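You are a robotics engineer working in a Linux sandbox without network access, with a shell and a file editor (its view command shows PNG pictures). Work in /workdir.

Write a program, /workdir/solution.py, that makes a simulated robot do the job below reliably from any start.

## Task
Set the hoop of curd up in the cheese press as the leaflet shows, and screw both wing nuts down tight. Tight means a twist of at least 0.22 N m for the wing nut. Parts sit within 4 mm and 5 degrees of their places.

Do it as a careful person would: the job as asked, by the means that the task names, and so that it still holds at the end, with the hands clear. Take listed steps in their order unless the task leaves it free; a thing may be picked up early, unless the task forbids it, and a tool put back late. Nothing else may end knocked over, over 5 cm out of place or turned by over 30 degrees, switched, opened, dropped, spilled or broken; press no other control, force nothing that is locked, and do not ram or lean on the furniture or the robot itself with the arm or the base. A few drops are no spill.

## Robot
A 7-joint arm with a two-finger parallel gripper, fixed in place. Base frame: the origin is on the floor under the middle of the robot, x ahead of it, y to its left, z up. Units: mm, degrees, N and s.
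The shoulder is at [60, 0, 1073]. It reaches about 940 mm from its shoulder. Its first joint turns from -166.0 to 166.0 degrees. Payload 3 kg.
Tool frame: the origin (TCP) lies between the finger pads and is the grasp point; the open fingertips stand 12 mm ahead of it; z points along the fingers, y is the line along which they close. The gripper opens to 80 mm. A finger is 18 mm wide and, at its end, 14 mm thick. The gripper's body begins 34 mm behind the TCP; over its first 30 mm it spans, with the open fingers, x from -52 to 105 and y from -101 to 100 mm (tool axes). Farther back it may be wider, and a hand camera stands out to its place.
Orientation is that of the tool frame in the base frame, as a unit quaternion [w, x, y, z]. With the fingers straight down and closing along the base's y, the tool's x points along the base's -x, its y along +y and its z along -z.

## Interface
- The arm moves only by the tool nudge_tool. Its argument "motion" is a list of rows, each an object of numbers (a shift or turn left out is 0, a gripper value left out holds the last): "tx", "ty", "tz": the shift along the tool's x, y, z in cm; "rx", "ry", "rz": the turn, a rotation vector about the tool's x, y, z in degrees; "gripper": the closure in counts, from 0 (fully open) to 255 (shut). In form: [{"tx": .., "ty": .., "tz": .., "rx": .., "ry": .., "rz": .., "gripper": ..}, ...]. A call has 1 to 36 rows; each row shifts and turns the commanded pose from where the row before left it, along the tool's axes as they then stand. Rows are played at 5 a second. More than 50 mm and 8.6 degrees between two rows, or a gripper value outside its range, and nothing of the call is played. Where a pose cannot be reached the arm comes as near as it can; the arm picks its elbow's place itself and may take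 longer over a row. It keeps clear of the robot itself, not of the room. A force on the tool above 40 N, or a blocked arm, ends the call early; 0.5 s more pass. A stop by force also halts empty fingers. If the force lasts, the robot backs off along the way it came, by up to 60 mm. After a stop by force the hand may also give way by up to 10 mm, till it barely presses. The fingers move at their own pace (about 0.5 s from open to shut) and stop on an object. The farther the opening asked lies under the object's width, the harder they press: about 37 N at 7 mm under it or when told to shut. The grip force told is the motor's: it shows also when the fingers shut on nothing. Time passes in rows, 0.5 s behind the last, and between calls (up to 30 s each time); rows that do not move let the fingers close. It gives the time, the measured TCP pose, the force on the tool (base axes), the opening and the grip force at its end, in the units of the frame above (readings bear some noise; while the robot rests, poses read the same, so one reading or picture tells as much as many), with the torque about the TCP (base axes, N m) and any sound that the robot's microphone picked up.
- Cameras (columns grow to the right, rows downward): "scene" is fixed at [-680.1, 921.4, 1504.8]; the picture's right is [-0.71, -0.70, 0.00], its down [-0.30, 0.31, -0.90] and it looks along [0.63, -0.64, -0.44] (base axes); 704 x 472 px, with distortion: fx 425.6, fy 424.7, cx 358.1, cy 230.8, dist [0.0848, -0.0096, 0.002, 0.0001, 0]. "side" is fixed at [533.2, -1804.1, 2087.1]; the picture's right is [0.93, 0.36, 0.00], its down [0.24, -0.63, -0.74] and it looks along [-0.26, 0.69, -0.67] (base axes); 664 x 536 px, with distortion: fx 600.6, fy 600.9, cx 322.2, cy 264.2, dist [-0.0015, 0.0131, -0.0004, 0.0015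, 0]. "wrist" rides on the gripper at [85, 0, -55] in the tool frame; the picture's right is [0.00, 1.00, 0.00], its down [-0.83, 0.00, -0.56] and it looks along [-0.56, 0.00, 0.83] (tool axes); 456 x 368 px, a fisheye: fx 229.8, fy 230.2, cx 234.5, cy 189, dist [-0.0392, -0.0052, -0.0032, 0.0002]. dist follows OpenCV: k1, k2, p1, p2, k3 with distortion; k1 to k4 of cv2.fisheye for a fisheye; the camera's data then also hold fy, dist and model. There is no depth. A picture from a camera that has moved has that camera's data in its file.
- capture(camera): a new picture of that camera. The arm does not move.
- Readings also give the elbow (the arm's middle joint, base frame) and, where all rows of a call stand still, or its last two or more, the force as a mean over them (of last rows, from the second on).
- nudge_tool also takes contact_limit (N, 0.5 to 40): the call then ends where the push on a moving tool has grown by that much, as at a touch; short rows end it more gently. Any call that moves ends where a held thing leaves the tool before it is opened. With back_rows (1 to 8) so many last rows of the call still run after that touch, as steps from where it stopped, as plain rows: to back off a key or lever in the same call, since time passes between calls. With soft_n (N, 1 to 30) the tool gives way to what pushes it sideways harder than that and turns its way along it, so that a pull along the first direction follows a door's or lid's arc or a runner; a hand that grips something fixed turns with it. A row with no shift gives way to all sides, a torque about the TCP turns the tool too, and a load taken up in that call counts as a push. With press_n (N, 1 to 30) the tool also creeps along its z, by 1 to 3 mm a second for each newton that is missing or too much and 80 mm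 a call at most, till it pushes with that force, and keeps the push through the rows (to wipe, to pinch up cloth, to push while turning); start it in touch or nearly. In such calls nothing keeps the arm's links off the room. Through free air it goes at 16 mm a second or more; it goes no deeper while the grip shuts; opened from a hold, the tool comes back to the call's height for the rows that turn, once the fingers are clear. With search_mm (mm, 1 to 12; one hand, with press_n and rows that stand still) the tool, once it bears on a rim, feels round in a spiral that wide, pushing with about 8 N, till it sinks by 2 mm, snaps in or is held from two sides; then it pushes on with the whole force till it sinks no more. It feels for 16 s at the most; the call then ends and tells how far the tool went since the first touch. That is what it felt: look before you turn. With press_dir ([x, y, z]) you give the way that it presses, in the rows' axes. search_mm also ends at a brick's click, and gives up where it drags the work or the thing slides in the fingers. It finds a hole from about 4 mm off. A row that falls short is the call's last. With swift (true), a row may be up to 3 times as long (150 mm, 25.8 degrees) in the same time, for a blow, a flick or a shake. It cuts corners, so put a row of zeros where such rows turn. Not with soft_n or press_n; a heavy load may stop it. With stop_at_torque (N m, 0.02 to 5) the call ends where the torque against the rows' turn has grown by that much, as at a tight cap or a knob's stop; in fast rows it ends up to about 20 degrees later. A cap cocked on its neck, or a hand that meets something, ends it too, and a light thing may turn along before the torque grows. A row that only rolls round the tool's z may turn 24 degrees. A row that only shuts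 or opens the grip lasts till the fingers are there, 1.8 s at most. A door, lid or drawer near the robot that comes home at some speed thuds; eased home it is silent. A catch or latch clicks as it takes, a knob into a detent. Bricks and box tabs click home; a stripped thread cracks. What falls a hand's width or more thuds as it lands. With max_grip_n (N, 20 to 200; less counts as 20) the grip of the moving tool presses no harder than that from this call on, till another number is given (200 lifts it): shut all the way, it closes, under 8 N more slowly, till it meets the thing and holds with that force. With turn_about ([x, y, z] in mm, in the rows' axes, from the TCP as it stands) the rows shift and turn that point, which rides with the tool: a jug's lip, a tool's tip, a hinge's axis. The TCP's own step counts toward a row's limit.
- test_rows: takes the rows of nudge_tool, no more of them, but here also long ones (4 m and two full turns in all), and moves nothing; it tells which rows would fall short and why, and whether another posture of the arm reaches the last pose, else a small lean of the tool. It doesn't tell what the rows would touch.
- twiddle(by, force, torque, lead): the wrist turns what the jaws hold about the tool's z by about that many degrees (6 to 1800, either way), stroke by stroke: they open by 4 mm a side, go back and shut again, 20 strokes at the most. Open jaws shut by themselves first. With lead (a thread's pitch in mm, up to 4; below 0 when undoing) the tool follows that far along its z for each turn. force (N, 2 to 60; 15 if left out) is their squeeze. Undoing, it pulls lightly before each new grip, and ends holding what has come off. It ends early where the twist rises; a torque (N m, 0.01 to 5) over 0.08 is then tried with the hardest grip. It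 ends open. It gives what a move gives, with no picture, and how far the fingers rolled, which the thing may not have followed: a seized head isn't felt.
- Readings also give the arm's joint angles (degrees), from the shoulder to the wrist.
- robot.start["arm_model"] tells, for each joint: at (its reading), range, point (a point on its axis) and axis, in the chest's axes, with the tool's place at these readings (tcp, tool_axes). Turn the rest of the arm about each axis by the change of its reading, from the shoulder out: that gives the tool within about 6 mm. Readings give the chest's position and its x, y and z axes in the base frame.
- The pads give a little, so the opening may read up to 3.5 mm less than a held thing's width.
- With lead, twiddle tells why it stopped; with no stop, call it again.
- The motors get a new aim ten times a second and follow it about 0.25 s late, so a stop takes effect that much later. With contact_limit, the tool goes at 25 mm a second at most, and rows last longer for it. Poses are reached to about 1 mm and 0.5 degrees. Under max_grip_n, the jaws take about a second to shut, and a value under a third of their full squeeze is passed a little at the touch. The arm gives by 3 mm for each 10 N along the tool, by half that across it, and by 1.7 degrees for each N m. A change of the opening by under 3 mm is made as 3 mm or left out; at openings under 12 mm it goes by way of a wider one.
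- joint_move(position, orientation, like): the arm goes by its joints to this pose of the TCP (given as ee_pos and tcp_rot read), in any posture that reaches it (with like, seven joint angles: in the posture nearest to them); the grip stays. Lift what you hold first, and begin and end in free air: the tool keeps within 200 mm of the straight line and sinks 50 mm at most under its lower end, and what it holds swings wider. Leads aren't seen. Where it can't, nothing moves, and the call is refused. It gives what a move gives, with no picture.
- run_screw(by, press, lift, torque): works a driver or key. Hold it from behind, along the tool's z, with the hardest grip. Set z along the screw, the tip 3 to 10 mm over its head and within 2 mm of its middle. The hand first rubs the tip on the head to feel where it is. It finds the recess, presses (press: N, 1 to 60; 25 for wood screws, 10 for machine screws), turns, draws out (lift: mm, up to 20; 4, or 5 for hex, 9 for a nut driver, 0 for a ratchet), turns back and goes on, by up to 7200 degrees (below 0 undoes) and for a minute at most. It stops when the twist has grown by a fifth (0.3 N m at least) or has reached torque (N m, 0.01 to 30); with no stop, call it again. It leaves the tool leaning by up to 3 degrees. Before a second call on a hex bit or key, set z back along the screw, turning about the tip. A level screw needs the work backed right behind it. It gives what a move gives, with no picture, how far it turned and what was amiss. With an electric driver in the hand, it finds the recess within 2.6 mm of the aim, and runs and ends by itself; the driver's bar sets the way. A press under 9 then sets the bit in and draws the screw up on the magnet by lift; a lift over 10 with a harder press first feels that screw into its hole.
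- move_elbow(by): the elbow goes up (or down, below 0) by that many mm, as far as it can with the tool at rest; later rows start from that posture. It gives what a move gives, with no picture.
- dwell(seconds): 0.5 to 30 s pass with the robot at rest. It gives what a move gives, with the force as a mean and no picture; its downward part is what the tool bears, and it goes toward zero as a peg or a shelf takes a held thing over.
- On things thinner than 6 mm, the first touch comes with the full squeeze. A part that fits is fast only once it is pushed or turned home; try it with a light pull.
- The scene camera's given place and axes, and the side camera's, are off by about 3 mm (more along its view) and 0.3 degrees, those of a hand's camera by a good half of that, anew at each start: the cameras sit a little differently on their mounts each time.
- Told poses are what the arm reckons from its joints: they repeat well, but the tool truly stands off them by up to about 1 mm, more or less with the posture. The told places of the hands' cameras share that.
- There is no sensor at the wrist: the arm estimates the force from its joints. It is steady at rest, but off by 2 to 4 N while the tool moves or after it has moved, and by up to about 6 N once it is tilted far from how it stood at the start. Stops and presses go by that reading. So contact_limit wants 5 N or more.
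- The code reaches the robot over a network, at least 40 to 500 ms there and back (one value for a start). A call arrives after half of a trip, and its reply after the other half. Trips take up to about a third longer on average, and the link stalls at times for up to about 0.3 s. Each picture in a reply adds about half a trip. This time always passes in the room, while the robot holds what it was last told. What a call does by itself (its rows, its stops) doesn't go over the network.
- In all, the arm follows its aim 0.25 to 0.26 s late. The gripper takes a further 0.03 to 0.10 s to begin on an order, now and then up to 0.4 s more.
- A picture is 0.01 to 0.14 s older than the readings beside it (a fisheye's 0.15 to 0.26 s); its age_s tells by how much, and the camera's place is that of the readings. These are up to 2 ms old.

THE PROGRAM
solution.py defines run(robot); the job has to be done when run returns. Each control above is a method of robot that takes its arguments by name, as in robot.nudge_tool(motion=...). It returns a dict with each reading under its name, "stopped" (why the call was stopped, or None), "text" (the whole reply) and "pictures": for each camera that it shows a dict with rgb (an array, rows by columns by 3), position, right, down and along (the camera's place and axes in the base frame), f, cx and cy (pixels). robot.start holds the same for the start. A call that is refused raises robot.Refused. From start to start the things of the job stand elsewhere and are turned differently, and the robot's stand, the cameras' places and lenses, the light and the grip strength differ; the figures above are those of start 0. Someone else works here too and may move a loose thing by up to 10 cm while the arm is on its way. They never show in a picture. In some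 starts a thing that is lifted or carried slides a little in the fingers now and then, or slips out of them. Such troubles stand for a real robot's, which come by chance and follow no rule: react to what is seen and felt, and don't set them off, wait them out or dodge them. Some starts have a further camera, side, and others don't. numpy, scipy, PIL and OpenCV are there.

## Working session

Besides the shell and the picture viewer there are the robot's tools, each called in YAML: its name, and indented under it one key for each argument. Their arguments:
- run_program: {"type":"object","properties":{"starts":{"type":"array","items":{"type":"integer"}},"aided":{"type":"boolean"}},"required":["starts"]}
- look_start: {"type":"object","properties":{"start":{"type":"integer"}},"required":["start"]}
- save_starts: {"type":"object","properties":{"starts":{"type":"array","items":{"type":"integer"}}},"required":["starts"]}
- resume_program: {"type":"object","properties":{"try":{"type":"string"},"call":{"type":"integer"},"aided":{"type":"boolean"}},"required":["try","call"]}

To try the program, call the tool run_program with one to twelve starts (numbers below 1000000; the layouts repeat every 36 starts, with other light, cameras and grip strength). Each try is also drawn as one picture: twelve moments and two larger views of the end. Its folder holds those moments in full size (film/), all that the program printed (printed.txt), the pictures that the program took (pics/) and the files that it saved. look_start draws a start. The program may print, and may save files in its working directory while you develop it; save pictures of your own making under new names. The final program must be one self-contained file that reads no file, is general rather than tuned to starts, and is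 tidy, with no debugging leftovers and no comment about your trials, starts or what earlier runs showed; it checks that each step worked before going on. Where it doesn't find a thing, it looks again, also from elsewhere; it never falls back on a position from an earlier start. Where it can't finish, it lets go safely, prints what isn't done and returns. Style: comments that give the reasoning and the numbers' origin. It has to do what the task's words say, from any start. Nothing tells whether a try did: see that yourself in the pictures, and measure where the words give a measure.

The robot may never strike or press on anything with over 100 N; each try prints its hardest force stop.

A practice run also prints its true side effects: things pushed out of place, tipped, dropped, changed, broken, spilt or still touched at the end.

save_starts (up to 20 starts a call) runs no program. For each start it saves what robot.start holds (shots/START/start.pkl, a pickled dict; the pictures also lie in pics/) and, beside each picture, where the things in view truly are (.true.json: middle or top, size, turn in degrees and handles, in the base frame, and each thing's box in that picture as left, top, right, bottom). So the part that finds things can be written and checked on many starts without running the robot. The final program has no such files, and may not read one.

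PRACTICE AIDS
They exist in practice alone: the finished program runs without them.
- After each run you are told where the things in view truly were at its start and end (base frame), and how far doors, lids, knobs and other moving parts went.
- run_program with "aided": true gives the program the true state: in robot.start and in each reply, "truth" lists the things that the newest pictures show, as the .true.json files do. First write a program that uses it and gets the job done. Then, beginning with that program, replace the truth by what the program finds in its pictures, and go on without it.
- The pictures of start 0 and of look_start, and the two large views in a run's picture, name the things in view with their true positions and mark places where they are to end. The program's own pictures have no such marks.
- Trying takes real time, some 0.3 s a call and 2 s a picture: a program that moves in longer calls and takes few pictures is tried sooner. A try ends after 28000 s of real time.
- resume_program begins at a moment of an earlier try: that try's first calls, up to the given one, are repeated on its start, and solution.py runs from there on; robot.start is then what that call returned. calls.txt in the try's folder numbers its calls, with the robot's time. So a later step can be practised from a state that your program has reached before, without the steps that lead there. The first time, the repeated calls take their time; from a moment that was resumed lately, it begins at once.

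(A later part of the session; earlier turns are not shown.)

```bash
cd /workdir; cat src/60_grips.py src/70_scene.py
```

```text
# ---------------------------------------------------------------- grips and seats

DOWN = np.diag([-1.0, 1, -1])       # the tool pointing straight down
PAD = 4.0                           # the middle of the pads lies this far ahead of the TCP
HUB_GRIP = Pose(Z * 16, DOWN)       # on a nut: wings along the tool's x, fingertips 4 mm over its underside
SHIFT_ONLY = 100.0                  # the cost of grips that serve only to move a part to a better place


class Grip:
    """The tool's pose in a part's axes, and the part's pose in the tool's once the pads have squared it.

    Grips that differ only by a turn about the part's axis share a family. Where the fingertips are to
    stand on the ground, the last few mm (felt) are gone by touch."""

    def __init__(self, tool, held, width, cost, family, felt):
        self.tool, self.held, self.width, self.cost, self.family, self.felt = tool, held, width, cost, family, felt
        self.release = width + 10

    def on(self, thing):
        return thing.pose @ self.tool + Z * self.felt


@functools.cache
def grips(kind):
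    found = []
    ends = [Pose()] + [Pose(Z * kind.height, spin(0, 180))] * (kind in (SPRING, COLLAR, BAR))    # alike either way up

    def add(pads, width, pitches, turns=range(0, 360, 15), backs=(0,), rolls=(0,), cost=0.0, frame=np.eye(3),
            squared=False, felt=0.0):
        """The pads' middle at a point; the tool pitched about the closing line, drawn back and rolled."""
        def tool(pitch, back, roll):
            R = frame @ spin(0, roll) @ DOWN @ spin(1, pitch)
            return Pose(np.array(pads) - (PAD + back) * R[:, 2], R)

        for pitch, back, roll in itertools.product(pitches, backs, rolls):
            price, family = cost + 0.08 * abs(pitch) + 0.5 * back + 0.3 * abs(roll - rolls[0]), len(found)
            at, held = tool(pitch, back, roll), tool(pitch, back, 0 if squared else roll)
            found.extend(Grip(end @ Pose(R=spin(2, a)) @ at, (Pose(R=spin(2, a)) @ held).inv(), width, price, family, felt)
                         for a in turns for end in ends)

    slight, any_pitch = (0, -10, 10, -20, 20, 30), range(-90, 91, 10)
    if kind is PAN:         # its wall leans out by 12 degrees, and the pan hangs level only if the pads do too
        add((0, 55.4, 15), 4, slight, rolls=(-12,))
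        add((0, -55.4, 15), 4, slight, rolls=(12,))
    elif kind in (CUP, HOOP):
        wall, height = (47.0, 26) if kind is CUP else (43.0, 80)
        for side in (-1, 1):
            add((0, side * wall, height), 3, slight)
    elif kind is FOLLOWER:
        add((0, 0, 29), 24, range(-50, 61, 10))
    elif kind is BLOCK:
        add((0, 0, 25), 43.4, range(-180, 180, 10), backs=(0, 5))
        for side in (-90, 90):      # by its faces, where the pads reach the ring round the socket
            add((0, 0, 18), 36, range(-30, 31, 10), turns=(0, 180), backs=(13,), cost=SHIFT_ONLY, frame=spin(0, side))
    elif kind is BAR:       # pushed off its middle it locks on the rods; the pitch lifts the camera over the near one
        add((0, 0, 12.5), 29.6, (14,), turns=(0, 180))
        for x in (0, -30, 30, -50, 50, -70, 70):
            add((x, 0, 12), 29.6, (0, -15, 15), turns=(0, 180), rolls=(0, -12, 12), cost=SHIFT_ONLY + 0.1 * abs(x), squared=True)
    elif kind is SPRING:
        add((0, 0, 20), 17.6, any_pitch, backs=(0, 4, 6, 8))
        add((0, 0, 21), 17.6, slight, rolls=(0, -10, 10, -20, 20), cost=1, squared=True)
        add((0, 0, 15), 30, range(-40, 41, 10), turns=(0, 180), backs=(5, 7), cost=SHIFT_ONLY, frame=spin(0, 90))
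    elif kind is COLLAR:
        add((0, 0, 3), 23.6, any_pitch, backs=(0, 3, 6, 8))
    else:                   # only an upright hand on the hub can turn the nut
        add((0, 0, 10.5), 19.6, (0,), turns=(0, 180))
        add((0, 0, 10.5), 19.6, range(-50, 51, 10), turns=(0, 180), backs=(0, 3), cost=SHIFT_ONLY)
        add((0, 0, 17), 46, range(-30, 31, 10), turns=(90, 270), backs=(0, 3), cost=SHIFT_ONLY + 5)     # by the wings' tips
        # Lying, it has a tip on the ground, and only fingers that stand square on that catch it.
        for pitch, back, price in ((90, -2, 0), (80, -0.5, 3), (125, 3, 0), (115, 4.5, 3)):
            add((0, 0, 17.5), 46, (-pitch, pitch), turns=(75, 90, 105, 255, 270, 285), backs=(back,), cost=SHIFT_ONLY + price,
                felt=3)
    return found


def best_first(candidates, appraise):
    """Yields the results of appraise, the cheapest first, and appraises no more candidates than that needs.

    Candidates are (cost, item); appraise(item) gives None, or a further cost and a result."""
    waiting = []
    for cost, item in sorted(candidates, key=lambda c: c[0]) + [(np.inf, None)]:
        while waiting and waiting[0][0] <= cost:
            yield waiting.pop(0)[1]
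        appraisal = item and appraise(item)
        if appraisal:
            waiting = sorted(waiting + [(cost + appraisal[0], appraisal[1])], key=lambda w: w[0])


class Seat:
    """Where a part goes: the pose of its underside, and how far over that it starts to engage."""

    def __init__(self, kind, pose, depth=0.0, in_press=True):
        self.kind, self.pose, self.depth, self.in_press = kind, pose, depth, in_press

    def turned(self, degrees):
        middle = self.pose @ self.kind.middle
        return Pose(middle, spin(2, degrees)) @ Pose(-middle) @ self.pose

    def hover(self, tool):
        return tool + Z * (self.depth + (9 if self.in_press else 25))

    @staticmethod
    def away(tool):
        return tool + tool.axis * -45

    def tools(self, room, grip, held, now):
        """Yields the poses in which the hand can set the part down, the best first."""
        def appraise(tool):
            clear = room.clear([tool, self.away(tool)], Body(grip.release))
            clear = min(clear, room.clear([tool, self.hover(tool)], Body(grip.width))) if clear >= 0 else clear
            postures = clear >= 0 and room.postures(tool)
            return postures and (0.6 * max(0, 6 - clear) + postures[0][0]
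                                 + 0.05 * max(0, room.chain.stretch(self.hover(tool)) - 660), tool)

        tools = [self.turned(a) @ held.inv() for a in range(0, 360, 180 if self.kind is BAR else 15)]
        return best_first([(0.02 * norm(now.gap_to(t)[3:]), t) for t in tools if t.axis[2] < 0.1], appraise)


# The leaflet's order. Heights are over the board, by touch: of the part's underside in its seat, and of
# the rim, knob or rod end that it first meets. Last comes the part that it has to be centred on.
STEPS = [(PAN, 0, DECK, 35, None), (CUP, 0, 29, 42, None), (HOOP, 0, 34, 57, CUP), (FOLLOWER, 0, 94, 124, HOOP),
         (BLOCK, 0, 118, 134, FOLLOWER), (BAR, 0, 154, ROD_TOP, None)] \
    + [(kind, x, z, ROD_TOP, None) for kind, z in ((SPRING, 172), (COLLAR, 202), (NUT, 216.5)) for x in (ROD_X, -ROD_X)]


# ---------------------------------------------------------------- what is where

# Places to look from, in the board's axes: x, y, height and turn of the tool. The first three cover the
# top; their turns and the jaws' openings differ, which lets the camera's error on its seat be told apart.
LOOKOUTS = [(-190, -85, 270, 30, 50), (20, -85, 270, 0, 80), (265, -85, 270, -30, 25),
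            (300, -30, 200, -70, 80), (-260, -30, 240, 60, 80), (130, -140, 270, 25, 80), (-90, -140, 270, -25, 80),
            (230, 40, 290, 50, 80), (-190, 40, 290, -50, 80)]
PARTS = [HOOP, CUP, PAN, BAR, FOLLOWER, BLOCK, SPRING, COLLAR, NUT]     # large ones first: they hide the others
RIDERS = (SPRING, COLLAR, NUT)


class Scene:
    """Looks, and keeps track of the press, of what sits in it and of the loose parts."""

    def __init__(self, robot, arm):
        self.robot, self.arm, self.mount = robot, arm, Pose()
        self.board = self.finder = self.base = None
        self.stack, self.loose = [], []

    @property
    def press(self):
        return [self.base] + self.stack

    def room(self, without=None):
        leaflet = self.finder.leaflet if self.finder else Thing(LEAFLET, self.board.pose)
        return Room(self.arm.chain, self.board, [t for t in self.press + self.loose + [leaflet] if t is not without])

    def look(self):
        self.arm.rest()     # the picture is up to a quarter of a second old
        return View(self.robot.capture(camera="wrist")["pictures"]["wrist"], self.arm.tool, self.arm.gap, self.mount)

    def look_from(self, lookouts):
        views = []
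        for x, y, z, yaw, gap in lookouts:
            pose = self.board.pose @ Pose((x, y, z), spin(2, 90 + yaw) @ DOWN)
            plan = self.room().plan(self.arm.q, self.arm.aim, [pose], Body(self.arm.gap))
            if plan:
                self.arm.travel(plan[0])
                self.arm.jaws(gap)
                views.append(self.look())
        return views

    def overview(self):
        near_right = (self.board.pose.inv() @ self.arm.tool.p)[0] > 20
        return self.look_from(LOOKOUTS[2::-1] if near_right else LOOKOUTS[:3])

    def begin(self):
        """Find the board and the press, correct the camera's seat, and find the parts."""
        arm = self.arm
        views = [View(p, arm.tool if name == "wrist" else None, arm.gap) for name, p in self.robot.start["pictures"].items()]
        pose = guess_board(views)
        for degrees in (70, -140, -70):
            if pose is None:
                arm.play(arm.roll(degrees, 15))
                views.append(self.look())
                pose = guess_board(views)
        if pose is None:
            raise Trouble("the parts board isn't in sight")
        # Until the press is seen, the hand keeps higher than its rods and clear of the board's middle.
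        self.board, self.base = Thing(BOARD, pose), Thing(BASE, pose)
        views = self.overview()
        self.board.pose = guess_board(views) or pose
        board = Mover([self.board], 1)
        board.move(slide(views, board, grid(steps(16, 2), steps(16, 2), [0], [0], [0], steps(2, 1)), [])[0])
        mount = Mover([Thing(FINGER, Pose())], (1.5, 1.5, 2, 0.2, 0.2, 0.2), centre=np.zeros(3))
        level_spread = (5, 5, 0.15, 0.02, 0.02, 1)
        fit(views, [Mover([self.board], level_spread)], [], (6, 4, 2), mount)
        self.mount, self.finder = mount.things[0].pose, Finder(self.board, views)
        for more in [[]] + [[lookout] for lookout in LOOKOUTS[3:]]:
            views += self.look_from(more)
            found = self.finder.search(BASE, 1, views, [])
            if found and found[0][0] > 0.35:
                break
        else:
            raise Trouble("the press isn't in sight")
        self.base = found[0][1]
        self.take_stock(views)
        fit(views, [Mover([self.board], level_spread), Mover([self.base], level_spread)], self.loose, (2, 1.5), mount)
        self.mount = mount.things[0].pose

    def take_stock(self, views, kinds=PARTS):
        """Search the pictures for the parts that are unaccounted for."""
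        for kind in kinds:
            missing = sum(step[0] is kind for step in STEPS) - sum(t.kind is kind for t in self.stack + self.loose)
            if missing > 0:
                self.loose += [thing for _, thing in self.finder.search(kind, missing, views, self.press + self.loose)]

    def survey(self):
        """Look over the whole top anew, as after a slip."""
        views = self.overview()
        self.sight_press(views[len(views) // 2:][:1])
        self.loose = [t for t in self.loose if t.pose.p[2] > self.base.pose.p[2] + DECK - 2 and t.tilt < 45]   # askew in the press
        self.take_stock(views)
        return views

    def wanted(self, kind):
        """The loose parts of a kind; if none is known, look for them from one place after another."""
        views = []
        for lookout in [None] + LOOKOUTS[3:]:
            if not any(t.kind is kind for t in self.loose):
                views += self.look_from([lookout]) if lookout else self.survey()
                self.take_stock(views, [kind])
        return [t for t in self.loose if t.kind is kind]

    def inspect(self, thing):
        """Look at a loose part closely from both its ends and from the robot's side; returns it as relocate does."""
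        x, y, _ = self.board.pose.inv() @ thing.middle
        along = (heading(self.board.pose.R.T @ thing.pose.axis) + 90) % 180 if thing.tilt > 45 else 90
        views = []
        for yaw in (along, along - 90, along - 180):
            dx, dy, _ = spin(2, yaw) @ -Y       # toward the camera
            for back, z in ((40, 90), (0, 100), (0, 170), (-40, 170), (0, 270)):
                more = self.look_from([(x + back * dx, y + back * dy, z, yaw, OPEN)])
                views += more
                if more:
                    break
        return self.relocate(thing, views or [self.look()])

    def relocate(self, thing, views):
        """Check a loose part in close pictures, and its neighbours: any of them may have been moved.

        Returns the part at its present place, or None if it is gone."""
        finder, others = self.finder, [t for t in self.press + self.loose if t is not thing]
        self.loose.remove(thing)
        same = Thing(thing.kind, thing.pose)
        finder.refine(views, same, others, (5, 3, 1.5))
        found = [(finder.judge(views, same, others), same)]
        if found[0][0] < SURE + 0.1:
            found += [(score - 0.03, t) for score, t in finder.search(thing.kind, 1, views, others, thing.middle)]
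        score, thing = max(found, key=lambda f: f[0])
        if score < 0.33:
            finder.phantoms.append(same)
            return None
        thing.pose = nearest(thing, same.pose)
        if thing.kind is BLOCK:
            finder.find_socket(views, thing, others)
        for old in self.loose:
            if norm(old.middle - thing.middle) < 220 and any(v.shows(old.middle[None], self.press)[0] for v in views):
                others = [t for t in self.press + self.loose + [thing] if t is not old]
                new = Thing(old.kind, old.pose)
                finder.refine(views, new, others)
                if finder.judge(views, new, others) < LIKELY:
                    for score, new in finder.search(old.kind, 1, views, others, old.middle):
                        old.pose = new.pose if score > SURE else old.pose
        self.loose.append(thing)
        return thing

    def move_press(self, pose):
        step = pose @ self.base.pose.inv()
        self.base.pose = pose
        for thing in self.stack:
            thing.pose = step @ thing.pose

    def sight_press(self, views, others=()):
        """Fit the base and its rods to the pictures, and move along what sits in it. True if they bear it out.

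        Its height and tilt are a little free too: they take up the arm's own error in this posture."""
        before = Pose(level(self.base.pose.p) + Z * self.board.pose.p[2], spin(2, heading(self.base.pose.R[:, 0])))
        others = list(others) + self.loose + self.stack
        for anew in (False, True):
            self.move_press(before)
            for _, found in self.finder.search(BASE, 1, views, others[:len(others) - len(self.stack)], before.p) if anew else ():
                self.move_press(found.pose @ Pose(R=spin(2, 180 * (found.pose.R[:, 0] @ before.R[:, 0] < 0))))
            base = Thing(BASE, self.base.pose)
            base.pose += slide(views, Mover([base], 1), grid(steps(4, 0.4), steps(4, 0.4), [0], [0], [0], [0]), others)[0][:3]
            fit(views, [Mover([base], (1.5, 1.5, 0.4, 0.05, 0.05, 0.6), centre=base.pose @ (0, 0, 100))], others, (2.5, 1.5))
            self.move_press(base.pose)
            if agreement(views, base, others)[0] > 0.3:
                return True
        self.move_press(before)
        return False

    def follow_press(self, view, rod):
        """Find out whether the press has turned on the mat about the rod in the hand, and enter that."""
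        mover = Mover([Thing(BASE, self.base.pose)], 1, centre=rod)
        move, score = slide([view], mover, grid(steps(3, 1), steps(3, 1), [0], [0], [0], steps(20, 0.25)), self.stack)
        if score > 0.35 and move[5] < -1:
            mover.move(move)
            self.move_press(mover.things[0].pose)

    def sight_held(self, view, held):
        """The held part as the picture shows it, in the base's axes, and its score.

        One picture hardly tells how far off a part is, but between the pads it can only slide downward,
        and pivot about the closing line if it hangs off to one side. The bar is long enough to tell by itself."""
        tool = view.tool
        down = tool.R.T @ -Z
        axes = tool.R @ spin(1, np.degrees(np.arctan2(down[0], down[2])))
        spread, pivots = (0.2, 0.5, 0.8, 0.3, 0.3, 0.3), [0]
        if held.kind in (PAN, CUP, HOOP):
            spread = (0.2, 0.8, 0.8, 2.5, 1.0, 0.5)
        elif held.kind is BAR:
            spread, pivots = (1.5, 1.0, 1.5, 0.3, 3, 1.0), steps(14, 1)
        moves = grid([0], [0], steps(14, 0.5) + 8, [0], pivots, [0]) @ np.kron(np.eye(2), axes.T)
        best = (0.0, None)
        for searching in (False, True):
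            thing = Thing(held.kind, tool @ held.pose)
            mover = Mover([thing], 1, centre=tool @ (PAD * Z))
            for _ in range(2 * searching):
                mover.move(slide([view], mover, moves, [])[0])
            fit([view], [Mover([thing], spread, axes, tool @ (PAD * Z))], [], (4, 2, 1.5))
            best = max(best, (self.finder.judge([view], thing, []) - 0.05 * searching + 1e-6, thing), key=lambda b: b[0])
        return best[1], best[0]

    def sight_rod(self, view, bar):
        """The camera sees the near rod's end in the bar's hole. Returns the hole's place, and the way to the rod."""
        def near(poses):
            return min(poses, key=lambda pose: norm(pose.p - view.eye.p))

        hole = Thing(HOLE, near(bar @ Pose(X * x) for x in (-ROD_X, ROD_X)))
        told = near(self.base.pose @ Pose((x, 0, ROD_TOP)) for x in (-ROD_X, ROD_X))
        rod = Thing(ROD_END, told)
        rod.pose += slide([view], Mover([rod], 1), grid(*[steps(3.5, 0.25)] * 2, *[[0]] * 4), [hole])[0][:3]
        fit([view], [Mover([rod], (1, 1, 0, 0, 0, 0))], [hole], (2, 1.5))
        seen = agreement([view], rod, [hole])[0] > 0.25
        return hole.pose.p, level((rod.pose if seen else told).p - hole.pose.p)

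    def sight_seated(self, views, thing):
        """Fit a part that stands in the press. Its score.

        What is on a rod rides up or down with the bar. One picture confuses that with a shift toward the
        camera, so the part is then held to the rod's axis."""
        others = [t for t in self.press if t is not thing]
        spread = (1.0, 1.0, 0.4, 0.5, 0.5, 0)
        if thing.kind is BAR:
            spread = (0.5, 0.5, 1, 0.5, 2.5, 0.3)
        elif thing.kind in RIDERS:
            free = 0.3 if len(views) == 1 else 2.0
            spread, aside = (free, free, 1.5, 1.5, 1.5, 5), steps(2 * free, 1)
            x, _, z = self.base.pose.inv() @ thing.pose.p
            tries = [Thing(thing.kind, self.base.pose @ Pose((np.sign(x) * ROD_X, 0, z), spin(2, a)))
                     for a in range(0, 180 if thing.kind is NUT else 1, 10)]
            slid = [slide(views, Mover([t], 1), grid(aside, aside, steps(9, 0.5), [0], [0], [0]), others) for t in tries]
            best = int(np.argmax([score for _, score in slid]))
            thing.pose = tries[best].pose + slid[best][0][:3]
        fit(views, [Mover([thing], spread, self.base.pose.R, thing.pose.p)], others, (4, 2, 1.5))
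        return self.finder.judge(views, thing, others)
```

```bash
cd /workdir; cat dev/log.py; cat dev/build.py; cat dev/tl.sh dev/lg.sh; python3 dev/build.py; cd dev; export OMP_NUM_THREADS=1 OPENBLAS_NUM_THREADS=1; (timeout 550 python3 fake.py 0 2 11 21 24 33 20 27 28 3 30 31 2>&1 | tail -40) 
```

```text
# ---- DEV LOGGING (not part of the solution)
import pickle, time, traceback, sys
_NAMES={'press base':'BASE','drip pan':'PAN','drain cup':'CUP','cheese hoop':'HOOP','follower disc':'FOLLOWER','pusher block':'BLOCK','cross bar':'BAR','press spring':'SPRING','brass collar':'COLLAR','wing nut':'NUT'}
_L={'f':None,'n':0,'t':0,'truth':None,'looks':0,'job':None}
np.set_printoptions(precision=1,suppress=True,linewidth=200)
def _log(*a):
    if _L['f'] is None: _L['f']=open('log.txt','w')
    print(f"[{_L['n']:4d} {_L['t']:6.1f}]",*a,file=_L['f'],flush=True)
def _dump(t): return None if t is None else (t.kind.name,t.pose.p.copy(),t.pose.R.copy())
def _state(sc): return dict(board=_dump(sc.board),base=_dump(sc.base),stack=[_dump(t) for t in sc.stack],loose=[_dump(t) for t in sc.loose],mount=(sc.mount.p.copy(),sc.mount.R.copy()),leaflet=_dump(sc.finder and sc.finder.leaflet))
def _err(t):
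    if t is None: return 'None'
    c=[x for x in _L['truth'] or [] if globals().get(_NAMES.get(x['name'],'')) is t.kind]
    s=f"{t.kind.name} tilt{t.tilt:.1f}"
    if not c: return s+f' at{t.middle}'
    ref=t.middle if t.kind is not BASE else t.pose@(0,0,110)
    x=min(c,key=lambda x:norm(np.array(x['centre'])-ref)); d=ref-np.array(x['centre'])
    s+=f"/{x['tilt']} err{d}"
    if t.kind in(BASE,BAR,NUT) and t.tilt<45: s+=f" dyaw{(heading(t.pose.R[:,0])-x['yaw']+90)%180-90:.1f}"
    return s
class _Spy:
    def __init__(s,r): s.r=r; s.start=r.start; s.Refused=r.Refused
    def __getattr__(s,k):
        f=getattr(s.r,k)
        def g(**a):
            _L['n']+=1; rep=f(**a); _L['t']=rep.get('time_s',_L['t'])
            if k=='capture':
                _L['truth']=rep.get('truth'); _L['pic']=rep['pictures']
            elif rep.get('stopped') or 'search_mm' in a or k in('joint_move','move_elbow','twiddle'):
                _log('  ',k,{x:y for x,y in a.items() if x not in('motion','position','orientation','like','press_dir')},'STOP',str(rep.get('stopped'))[:150],'F',rep['wrist_force'],'T',rep['ft_torque'],'gap',rep['finger_gap'],'q',np.round(rep['joint angles']))
            return rep
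        return g
def _wrap(cls,name,show,before=None):
    f=getattr(cls,name)
    def g(self,*a,**k):
        t0=time.process_time()
        if before: before(self,a)
        try: r=f(self,*a,**k)
        except Trouble as e: _log(name,'TROUBLE',e); raise
        dt=time.process_time()-t0
        try: s=show(self,a,r)
        except Exception: s='logerr '+traceback.format_exc()
        if s is not None: _log(name,s,f'cpu{dt:.1f}' if dt>1.5 else '')
        return r
    setattr(cls,name,g)
def _look(sc,a,v):
    job=_L['job']; pic={k:x for k,x in v.lens.items() if k!='rgb'}
    pickle.dump(dict(lens=pic,png=cv2.imencode('.png',np.ascontiguousarray(v.lens['rgb']))[1],ee=v.tool.p,R=v.tool.R,gap=v.gap,truth=_L['truth'],state=_state(sc),held=_dump(job.held),q=sc.arm.q,caller=sys._getframe(2).f_code.co_name),open(f"L{_L['n']:04d}.pkl",'wb'))
_wrap(Scene,'look',_look)
_wrap(Scene,'begin',lambda s,a,r:f"mount {np.r_[s.mount.p,rotvec(s.mount.R)*10]} base {_err(s.base)} leaflet {(s.board.pose.inv()@s.finder.leaflet.pose.p)[0]:.0f}\n     "+'\n     '.join(_err(t) for t in s.loose))
_wrap(Scene,'survey',lambda s,a,r:'\n     '+'\n     '.join(_err(t) for t in s.loose))
_wrap(Scene,'relocate',lambda s,a,r:_err(r)+('' if r is None else f' moved {norm(r.middle-a[0].middle):.1f}'))
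_wrap(Scene,'sight_press',lambda s,a,r:f'{r} {_err(s.base)}')
_wrap(Scene,'sight_held',lambda s,a,r:f'score {r[1]:.2f} {_err(r[0])} slid {a[1].pose.gap_to(a[0].tool.inv()@r[0].pose)}')
_wrap(Scene,'sight_seated',lambda s,a,r:f'score {r:.2f} {_err(a[1])} in press {s.base.pose.inv()@a[1].pose.p}')
_wrap(Job,'decide',lambda s,a,r:'None' if not r else f"{r[0].kind.name} tilt{r[0].tilt:.0f} at{(s.scene.board.pose.inv()@r[0].middle)} lean{angle(r[1][3].axis,-Z):.0f} pitch{angle(r[1][0].tool.axis,-Z):.0f} cost{r[1][0].cost:.1f} gap{r[1][1]:.0f} press={r[2].in_press} steps{len(r[3])}")
_wrap(Job,'pick',lambda s,a,r:f'gap {s.arm.gap} F{s.arm.force}')
_wrap(Job,'check_grip',lambda s,a,r:None,lambda s,a:_log('gap',s.arm.gap,'tool z',s.arm.tool.p[2]) if a and s.held.kind is NUT else None)
_wrap(Job,'shove',lambda s,a,r:f'to {s.scene.board.pose.inv()@a[0].middle}')
_wrap(Job,'lower',lambda s,a,r:f'{r} off {a[0].gap_to(s.arm.tool)} F{s.arm.force} gap {s.arm.gap} q{np.round(s.arm.q)}')
_wrap(Scene,'sight_rod',lambda s,a,r:f'{s.base.pose.R.T@r[1]} yaw {(twist(a[1].R@s.base.pose.R.T)+90)%180-90:.2f} tilt {angle(a[1].axis,Z):.1f} z {a[1].p[2]-s.base.pose.p[2]:.1f}')
_wrap(Scene,'follow_press',lambda s,a,r:f'T{s.arm.torque[2]} {_err(s.base)}')
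_wrap(Job,'thread_bar',lambda s,a,r:f'{r}')
_wrap(Job,'centre_bar',lambda s,a,r:f'{a[0]:.0f} {a[1]} F{s.arm.force}')
_wrap(Job,'wind',lambda s,a,r:f'{a} -> {r} T{s.arm.torque.tolist()} F{s.arm.force} gap {s.arm.gap} q7 {s.arm.q[6]}')
_wrap(Job,'start_thread',lambda s,a,r:f'T{s.arm.torque.tolist()} F{s.arm.force} q7 {s.arm.q[6]} held {s.held.pose.p}')
_wrap(Job,'grip_nut',lambda s,a,r:f'F{s.arm.force} gap {s.arm.gap} q{np.round(s.arm.q)}')
_wrap(Job,'sits_right',lambda s,a,r:None if r else 'False')
_wrap(Job,'tighten',lambda s,a,r:f'{r}')
_wrap(Job,'put_in',lambda s,a,r:f'==== done {a[0][0].name}',lambda s,a:pickle.dump(dict(_state(s.scene),white=s.scene.finder.white,aim=(s.arm.aim.p,s.arm.aim.R)),open(f"S{_L['n']:04d}.pkl",'wb')))
_wrap(Arm,'rest',lambda s,a,r:f'T{s.torque.tolist()}' if sys._getframe(2).f_code.co_name=='tighten' else None)
_init=Job.__init__
def _i(s,r): _L['job']=s; _init(s,r)
Job.__init__=_i
_run=run
def run(robot):
    try: _run(_Spy(robot))
    except Exception: _log(traceback.format_exc()); print(traceback.format_exc()[-120:])
    _log('END cpu',time.process_time())
import sys,glob,pickle
"""build.py [extra files...] : concatenates src/*.py (+ extras) into solution.py"""
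s=''.join(open(f).read() for f in sorted(glob.glob('/workdir/src/*.py')))
for f in sys.argv[1:]:
    t=open(f).read()
    if 'MODEL' in t and 'MODEL=' not in s: s+='\nMODEL='+repr(pickle.load(open('/workdir/shots/0/start.pkl','rb'))['arm_model'])+'\n'
    s+=t
open('/workdir/solution.py','w').write(s)
#!/bin/bash
# tl.sh RUN : compact log of the nut phase
grep -E "wind|rest T|tighten|sight_seated.*wing|UNDO|TROUBLE|Error|start_thread" /workdir/runs/$1/log.txt | sed -e 's/   */ /g' -e 's/np.float64//' -e 's/\(\.[0-9][0-9]\)[0-9]*/\1/g' -e 's/wing nut //' -e 's/sight_seated/see/' | awk '/rest T/{gsub(/.*, /,""); gsub(/\].*/,""); printf " %s",$0; next} {printf "\n%s", substr($0,1,/UNDO/?260:115)}'; echo
#!/bin/bash
# lg.sh run from-pattern [n] : compact log
cut -c1-330 /workdir/runs/$1/log.txt | sed -e "s/stopped in row \([0-9]*\): the force.*/row \1/" -e 's/; the commanded pose is now the measured one//' -e 's/press base //' -e 's/nudge_tool //' -e 's/   */ /g' | cut -c1-170 | sed -n "/$2/,\$p" | head -${3:-60}
0 ok sim526 cpu11 bar>MAT:0/0 bar:14/14 spri:20/20 JM
2 ok sim585 cpu14 foll>MAT:44/50 JM JM bar>MAT:0/0 bar:14/14 JM spri_L:0/90[5s] nut>MAT:10/10 JM
11 ok sim599 cpu17 bar>MAT:0/0 bar:14/14 spri:40/40[8s] spri:30/30 nut>MAT:10/10 JM JM nut_L>MAT:0/90 INSP3 nut_L>MAT:0/90
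21 ok sim551 cpu7 bar>MAT:0/0 bar:14/14 nut_L>MAT:0/90 INSP3 nut_L>MAT:0/90
24 ok sim567 cpu7 JM bar>MAT:0/0 bar:14/14 spri:20/20 nut_L>MAT:0/90 INSP3 nut_L>MAT:0/90 JM
33 ok sim599 cpu20 bloc_L>MAT:33/120 INSP3 bloc_L>MAT:33/120 bloc_L:50/40 INSP3 bloc_L:50/40 bar>MAT:0/0 bar:14/14 spri:30/30[4s] nut>MAT:30/30[6s]
20 ok sim531 cpu10 bar>MAT:0/0 bar:14/14 spri:10/10[4s] JM JM JM
wing nut: no way to grip the wing nut
wing nut: no way to grip the wing nut
wing nut: no way to grip the wing nut
27 FAILED sim445 cpu16 bar>MAT:0/0 bar:14/14 spri_L:40/130 JM NOGRIP NOGRIP SURVEY NOGRIP NOGRIP SURVEY NOGRIP NOGRIP SURVEY
28 ok sim505 cpu11 JM bar:14/14 spri_L:0/90[4s] JM
3 ok sim554 cpu10 bar>MAT:0/0 bar:14/14 spri:30/30 JM nut>MAT:20/20 JM
30 ok sim552 cpu11 foll:40/40 JM bar>MAT:0/0 bar:14/14 spri_L:0/90[4s] nut>MAT:20/20 JM
wing nut: no way to grip the wing nut
wing nut: no way to grip the wing nut
wing nut: no way to grip the wing nut
31 FAILED sim515 cpu13 foll:35/40 JM JM bar>MAT:0/0 bar:14/14 NOGRIP JM INSP3 NOGRIP JM INSP3 NOGRIP SURVEY NOGRIP INSP3 NOGRIP SURVEY NOGRIP INSP3 NOGRIP SURVEY
```

```bash
cd /workdir; cat dev/fake.py; cat src/40_room.py; cat dev/t5.py
```

```text
# kinematic stand-in with the truth as vision: tests the planning on a layout.  fake.py N [N...]
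from vis import *
class Fake:
    class Refused(Exception): pass
    def __init__(s,n):
        s.start=world.start(n); a=S.Arm(s); s.chain=a.chain; s.T=a.tool; s.q=a.q; s.gap=80; s.t=0; s.tq=0
    def rep(s,stop=None):
        x,y,z,w=S.Rotation.from_matrix(s.T.R).as_quat()
        return {'ee_pos':s.T.p,'tcp_rot':[w,x,y,z],'joint angles':s.q,'finger_gap':s.gap,'wrist_force':[0,0,0],'ft_torque':[0,0,s.tq],'stopped':stop,'text':'','time_s':round(s.t,1),'grasp_force':0}
    def nudge_tool(s,motion,**k):
        assert 0<len(motion)<=36
        for r in motion:
            p=np.array([r.get(c,0)*10 for c in('tx','ty','tz')]);v=np.array([r.get(c,0) for c in('rx','ry','rz')]); assert S.norm(p)<=50 and (S.norm(v)<=8.6 or S.norm(v[:2])<1e-6),(p,v)
            s.T=s.T@S.Pose(p,S.from_rotvec(v)); q=s.chain.follow(s.q,s.T); assert q is not None,('unreachable',s.q); s.q=q; s.t+=.2
            if 'gripper' in r: s.gap=80*(1-r['gripper']/255) if r['gripper']<255 else s.width(); s.t+=.4
            s.tq=0
            if k.get('contact_limit') and (s.T@(0,0,12))[2]<740.5: return s.rep('contact')
            if k.get('stop_at_torque') and abs(v[2])<3: s.tq=.7; return s.rep('torque')
        s.t+=.7
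        return s.rep()
    def joint_move(s,position,orientation,like):
        s.q=np.array(like); s.T=s.chain.forward(s.q)[0]; s.t+=4; s.log.append('JM'); return s.rep()
    def dwell(s,seconds): s.t+=seconds; return s.rep()
LX={2:-31,11:-42,20:7,21:86,27:-67,28:15,33:-24,0:-47,31:-84,6:18,24:-38,3:-44,10:-22,32:-16}
def test(n):
    r=Fake(n%36); job=S.Job(r); sc=job.scene; b,P=world.layout(S,n); r.log=[]; rng=np.random.default_rng(n)
    for t in P:
        if t.kind is S.NUT and t.tilt>50:
            m=t.middle; R=t.pose.R@S.turn(S.Z,-15); t.pose=S.Pose(m-R@t.kind.middle,R)
    def begin():
        sc.board=b; sc.base=[t for t in P if t.kind is S.BASE][0]; sc.finder=S.Finder.__new__(S.Finder); sc.finder.board=b; sc.finder.leaflet=S.Thing(S.LEAFLET,b.pose@S.Pose(S.X*LX.get(n%36,-30)))
        assert len(sc.overview())==3; sc.loose=[t for t in P if t is not sc.base]
        for t in sc.loose:
            if t.tilt<1 or t.tilt>50: t.pose=sc.finder.lay(t.kind,t.pose.R if t.tilt>50 or t.kind in(S.NUT,S.BAR) else np.eye(3),t.middle).pose
        if n>=36:
            for t in sc.loose:
                m=t.middle; t.pose=S.Pose(m+np.r_[rng.normal(0,1,2),rng.normal(0,.3)],S.spin(2,rng.normal(0,1.5)))@S.Pose(-m)@t.pose
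            t=sc.loose[rng.integers(len(sc.loose))]
            for _ in range(30 if n>=72 and t.kind is not S.COLLAR else 0):
                new=sc.finder.lay(t.kind,t.pose.R if t.tilt>50 else S.swing(t.pose.axis,S.Z)@t.pose.R,t.middle+S.spin(2,rng.uniform(0,360))@S.X*rng.uniform(40,100)); pts=new.pose@t.kind.skin
                if sc.finder.on_table(pts).all() and np.ptp(sc.finder.ground(pts))<1 and sc.room(t).tree.query(pts[pts[:,2]>pts[:,2].min()+3])[0].min()>10:
                    t.pose=new.pose; r.log.append(f'(moved {t.kind.name} {np.round(b.pose.inv()@t.middle)[:2]})'); break
    sc.begin=begin; sc.look=lambda:types.SimpleNamespace(tool=job.arm.tool,hand=[]); sc.relocate=lambda t,v:(r.log.append(f'INSP{len(v)}') if len(v)>1 else 0,t)[1]; sc.sight_press=lambda *a:True
    sc.sight_held=lambda v,h:(S.Thing(h.kind,v.tool@h.pose),1); sc.sight_seated=lambda v,t:1; sc.follow_press=lambda *a:None; sc.sight_rod=lambda v,b:(b.p,np.zeros(3))
    def fail():
        r.log.append('SURVEY'); sc.overview()
        if r.log.count('SURVEY')>2: raise SystemError
        return []
    sc.survey=fail; last=[0]; d0=job.decide
    def decide(*a):
        t0=time.time(); c=d0(*a)
        if not c: r.log.append('NOGRIP'); return c
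        g=c[1][0]; last[0]=g.width; lean=S.angle(c[1][3].axis,-S.Z); dt=time.time()-t0
        tag=f"{c[0].kind.name.split()[-1][:4]}{'' if c[0].tilt<45 else '_L'}{'' if c[2].in_press else '>MAT'}:{lean:.0f}/{S.angle(g.tool.axis,-S.Z):.0f}"+(f'[{dt:.0f}s]' if dt>2.5 else '')
        if (lean>13 or dt>2.5 or not c[2].in_press) and tag not in r.log[-1:]: r.log.append(tag)
        return c
    job.decide=decide; r.width=lambda:last[0] if not any(t.kind is S.NUT and S.norm(t.pose.p-r.T.p)<30 for t in sc.stack) else 19
    t0=time.time(); res='ok'
    try: job.work(); job.stand_clear()
    except SystemError: res='FAILED'
    except AssertionError as e: import traceback; res=f"ASSERT {e} {len(sc.stack)} {[f.name for f in traceback.extract_tb(e.__traceback__)]}"
    print(n,res,f'sim{r.t:.0f} cpu{time.time()-t0:.0f}',' '.join(r.log),flush=True)
for n in sys.argv[1:]: test(int(n))


# ---------------------------------------------------------------- keeping clear

CAMERA = Pose((85, 0, -55), turn(Y, -34.2))


# (frame, low, high, margin) of the boxes that cover the hand, in the tool's axes. It is the same to both sides.
HAND = [(Pose(), (-23, -102, -70), (23, 102, -34), 3.0),        # body, slim toward the fingers
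        (Pose(), (-33, -104, -150), (33, 104, -70), 4.0),
        (Pose(), (-52, -18, -88), (-20, 18, -45), 3.0),         # the box on its back
        (Pose(), (20, -8, -110), (90, 8, -68), 3.0),            # camera stalk
        (CAMERA, (-15, -16, -30), (15, 16, 1), 4.0)]
FINGER_STEPS = [(0, 14.5, -5, 12), (4, 21, -15, -5), (9, 26.5, -35, -15)]    # y from the pad's face, and z
AMPLE = 16.0    # more room than this isn't told apart


class Body:
    """The hand at one opening, with what it holds."""

    def __init__(self, gap, held=None):
        self.frames, self.centres, self.halves, self.margins, self.corners = self.boxes(round(gap))
        self.load = None if held is None else held.pose @ held.kind.skin[::3]
        self.low, self.high = self.corners.min((0, 1)) - AMPLE, self.corners.max((0, 1)) + AMPLE

    @staticmethod
    @functools.cache
    def boxes(gap):
        boxes = HAND + [(Pose(), (-9.5, gap / 2 + inner, top), (9.5, gap / 2 + outer, bottom), 0.5)
                        for inner, outer, top, bottom in FINGER_STEPS]
        frames = np.float32([frame.R.T for frame, *_ in boxes])
        centres = np.float32([frame.R.T @ frame.p + np.add(low, high) / 2 for frame, low, high, _ in boxes])
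        halves = np.float32([np.subtract(high, low) / 2 for _, low, high, _ in boxes])
        corners = np.array([frame @ list(itertools.product(*zip(low, high))) for frame, low, high, _ in boxes])
        return frames, centres[..., None], halves[..., None], np.array([b[3] for b in boxes]), \
            np.hstack([corners, corners * [1, -1, 1]])


def rise(chain, pose, z):
    """Corners that lead up to height z, drawing in toward the shoulder if the arm is stretched."""
    up = top = pose + Z * max(0, z - pose.p[2])
    while chain.stretch(top) > max(704, chain.stretch(pose)):
        top = top + 5 * unit(level(chain.shoulder - top.p))
    return [top] if top is up else [pose.toward(up, 0.5), top]


class Room:
    """What the arm has to keep clear of, as a cloud of points over a table and a board."""

    def __init__(self, chain, board, things):
        self.chain, self.to_board, self.top = chain, board.pose.inv(), board.pose.p[2]
        rim = BOARD.skin[(BOARD.skin[:, 2] == 0) & (BOARD.normals[:, 2] == 0)]
        cloud = np.vstack([board.pose @ np.vstack([rim, PEG_SET.skin])] + [t.pose @ t.kind.skin for t in things])
        self.tree, self.cloud = cKDTree(cloud), np.ascontiguousarray(cloud.T, np.float32)

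    def floor(self, points):
        """Height of the board or the table under the points."""
        q = self.to_board @ points
        return self.top - BOARD_THICK * ((np.abs(q[..., 0]) > 330) | (np.abs(q[..., 1]) > 150))

    def hand_room(self, tool, body):
        """Least distance from the hand and its load to anything, less each piece's margin."""
        corners = tool @ body.corners
        room = min(AMPLE, ((corners[..., 2] - self.floor(corners)).min(1) - body.margins).min())
        x, y, z = np.float32(tool.R.T) @ self.cloud - np.float32(tool.R.T @ tool.p)[:, None]
        near = np.flatnonzero((z < body.high[2]) & (np.abs(y) < body.high[1]) & (x > body.low[0]) & (x < body.high[0]))
        if len(near) and room > 0:
            out = np.abs(body.frames @ np.array([x[near], np.abs(y[near]), z[near]]) - body.centres) - body.halves
            distance = np.sqrt((np.maximum(out, 0) ** 2).sum(1)) + np.minimum(out.max(1), 0)
            room = min(room, (distance.min(1) - body.margins).min())
        if body.load is not None and room > -3:
            load = tool @ body.load
            room = min(room, (load[:, 2] - self.floor(load)).min(),
                       self.tree.query(load, distance_upper_bound=AMPLE + 3)[0].min() - 3)
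        return room

    def arm_room(self, q):
        """As hand_room, for the links. Their place is foreseen to about 8 mm."""
        centres, radii = self.chain.balls(q)
        return (np.minimum(self.tree.query(centres, distance_upper_bound=120)[0], centres[:, 2] - self.top) - radii).min() - 8

    def trace(self, q, poses, spare=0):
        """The joints at the end of the poses, or None if one is out of reach or a link would touch."""
        for pose in poses:
            last, q = q, self.chain.follow(q, pose)
            if q is None or not self.chain.allowed(q, spare) or np.abs(q - last).max() > 45 or self.arm_room(q) < 0:
                return None
        return q

    def routes(self, a, b):
        """Lists of corner poses from a to b, the shortest first: over the top, or round the press's front."""
        def in_front(pose):
            return pose + self.to_board.R[1] * min(0, -130 - (self.to_board @ pose.p)[1])

        ways = [[b]]
        for z in self.top + np.array([90, 130, 180, 240, 270, 310, 360, 420]):
            up, down = rise(self.chain, a, z), rise(self.chain, b, z)[::-1] + [b]
            out, back = in_front(up[-1]), in_front(down[0])
            via = self.to_board.inv() @ (0, -200, z - self.top)
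            ways += [up + middle + down for middle in ([], [out], [back], [out, back], [Pose(via, a.R), Pose(via, b.R)])]
        lengths = [sum(norm(v.p - u.p) + 10 for u, v in zip([a] + way, way)) for way in ways]
        return [ways[i] for i in np.argsort(lengths)]

    def route(self, q, a, b, body, spare=10.0):
        """Poses that lead from a to b with room to spare, and the joints there; or None."""
        at_a, at_b = (min(spare, self.hand_room(end, body) - 0.5) for end in (a, b))
        if at_b < 0:
            return None

        def free(pose):
            need = min(spare, at_a + 0.1 * max(0, norm(pose.p - a.p) - 60), at_b + 0.1 * max(0, norm(pose.p - b.p) - 60))
            if norm((pose.p - a.p)[:2]) > 1:    # what is in touch at the start may only rise
                need = max(need, 0)
            return self.chain.reaches(pose) and self.hand_room(pose, body) >= need

        failed = 0
        for corners in self.routes(a, b):
            legs = [(u, v) for u, v in zip([a] + corners, corners) if norm(u.gap_to(v)) > 0.01]
            for way in (0, 1):
                ways = [way * (norm(u.gap_to(v)[3:]) > 20) for u, v in legs]
                if way and not any(ways):
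                    continue
                poses = [p for (u, v), w in zip(legs, ways) for p in between(u, v, w, ease=True)]
                roll = q[6] + sum(rotvec(u.R.T @ v.R)[2] for u, v in zip([a] + poses, poses)) \
                    + heading(b.p - self.chain.shoulder) - heading(a.p - self.chain.shoulder)
                if not self.chain.range[6, 0] - 40 < roll < self.chain.range[6, 1] + 40:
                    continue
                fine = [p for u, v in zip([a] + poses, poses) for p in (u.toward(v, 0.33), u.toward(v, 0.67), v)]
                if all(map(free, fine[::7])) and all(map(free, fine)):
                    end = self.trace(q, poses)
                    if end is not None:
                        return poses, end
                    failed += 1
                    if failed > 14:
                        return None
        return None

    def strain(self, q):
        """A cost for the elbow's lean and for joints near their ends."""
        ends = np.minimum(q - self.chain.range[:, 0], self.chain.range[:, 1] - q)
        return 4 * abs(self.chain.forward(q)[2][3, 2]) + 0.01 * abs(q[2]) + 0.2 * max(0, 20 - ends.min())

    def postures(self, tool):
        """(cost, joint angles) for the postures in which the links keep clear at this pose, the best first."""
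        rooms = [(self.arm_room(q), q) for q in self.chain.postures(tool)]
        return sorted(((self.strain(q) + 0.3 * max(0, 15 - room), q) for room, q in rooms if room > 0), key=lambda c: c[0])

    def hub(self, pose, body):
        """An upright pose in free air before the press, with fingers and load 60 mm over the rods, turned like pose."""
        x = np.clip((self.to_board @ pose.p)[0], -120, 120)
        hang = 12 if body.load is None else max(12, body.load[:, 2].max())
        return Pose(self.to_board.inv() @ (x, -150, ROD_TOP + 60 + hang), swing(pose.axis, -Z) @ pose.R)

    def plan(self, q, start, legs, body, repose=True):
        """How to get to legs[0] such that the straight moves through the other legs work too.

        Returns a list of steps (lists of poses, or joint angles to swing to) and the joints at the last
        leg; or None. The arm's own choice of elbow is tried first, then a change of posture at the hub."""
        def onward(q, legs):
            return self.trace(q, [p for u, v in zip(legs, legs[1:]) for p in between(u, v, mm=20)], 4)

        if self.hand_room(legs[0], body) < 0:
            return None
        direct = self.route(q, start, legs[0], body)
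        end = direct and onward(direct[1], legs)
        plan = None if end is None else ([direct[0]], end)
        if not repose or plan and self.strain(end) < (3 if body.load is None else 6):
            return plan
        out = self.route(q, start, self.hub(start, body), body)
        for _, q_deep in self.postures(legs[:2][-1])[:3] if out else ():
            q_first, end = onward(q_deep, legs[:2][::-1]), onward(q_deep, legs[1:])
            if q_first is not None and end is not None and not (plan and self.strain(plan[1]) < self.strain(end) + 1.5):
                back = self.route(q_first, legs[0], self.hub(legs[0], body), body)
                inward = back and back[0][-2::-1] + [legs[0]]
                q_first = back and self.trace(back[1], inward, 4)
                if q_first is not None and onward(q_first, legs) is not None:
                    return [out[0], back[1], inward], end
        return plan

    def clear(self, legs, body):
        """The hand's least room on the straight moves through the legs; below 0 if it touches or is out of reach."""
        room = AMPLE
        for pose in [legs[0]] + [p for u, v in zip(legs, legs[1:]) for p in between(u, v, mm=12)]:
            room = min(room, self.hand_room(pose, body)) if self.chain.reaches(pose) else -1.0
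            if room < 0:
                break
        return room
from vis import *
n=int(sys.argv[1]); K=getattr(S,sys.argv[2])
b,P=world.layout(S,n); chain=S.Chain(world.start(n)); F=S.Finder.__new__(S.Finder); F.board=b
for t in P:
    if t.kind is K:
          th=F.lay(t.kind,t.pose.R,t.middle); print(n,'at',b.pose.inv()@th.middle,'x',b.pose.R.T@th.pose.R[:,0],'shoulder',b.pose.inv()@chain.shoulder)
          room=S.Room(chain,b,[x for x in P if x.kind is S.BASE]+[th]); rest=S.Room(chain,b,[x for x in P if x.kind is S.BASE]); out=[]
          for g in S.grips(K):
            tool=th.pose@g.tool; R=tool.R
            if R[2,2]<-.4 and abs(R[2,1])<.36 and chain.reaches(tool):
                c=[room.clear([tool,tool+bk*55],S.Body(g.width+gap)) for gap in (17,9,5) for bk in (-tool.axis,S.Z)]
                out.append((round(float(max(c)),1),np.round(c,1).tolist(),g.width,round(g.cost,1),round(S.angle(tool.axis,-S.Z)),len(chain.postures(tool)),len(room.postures(tool)),round(chain.stretch(tool))))
          for o in sorted(out,key=lambda o:-o[0])[:9]: print('   ',o)
```

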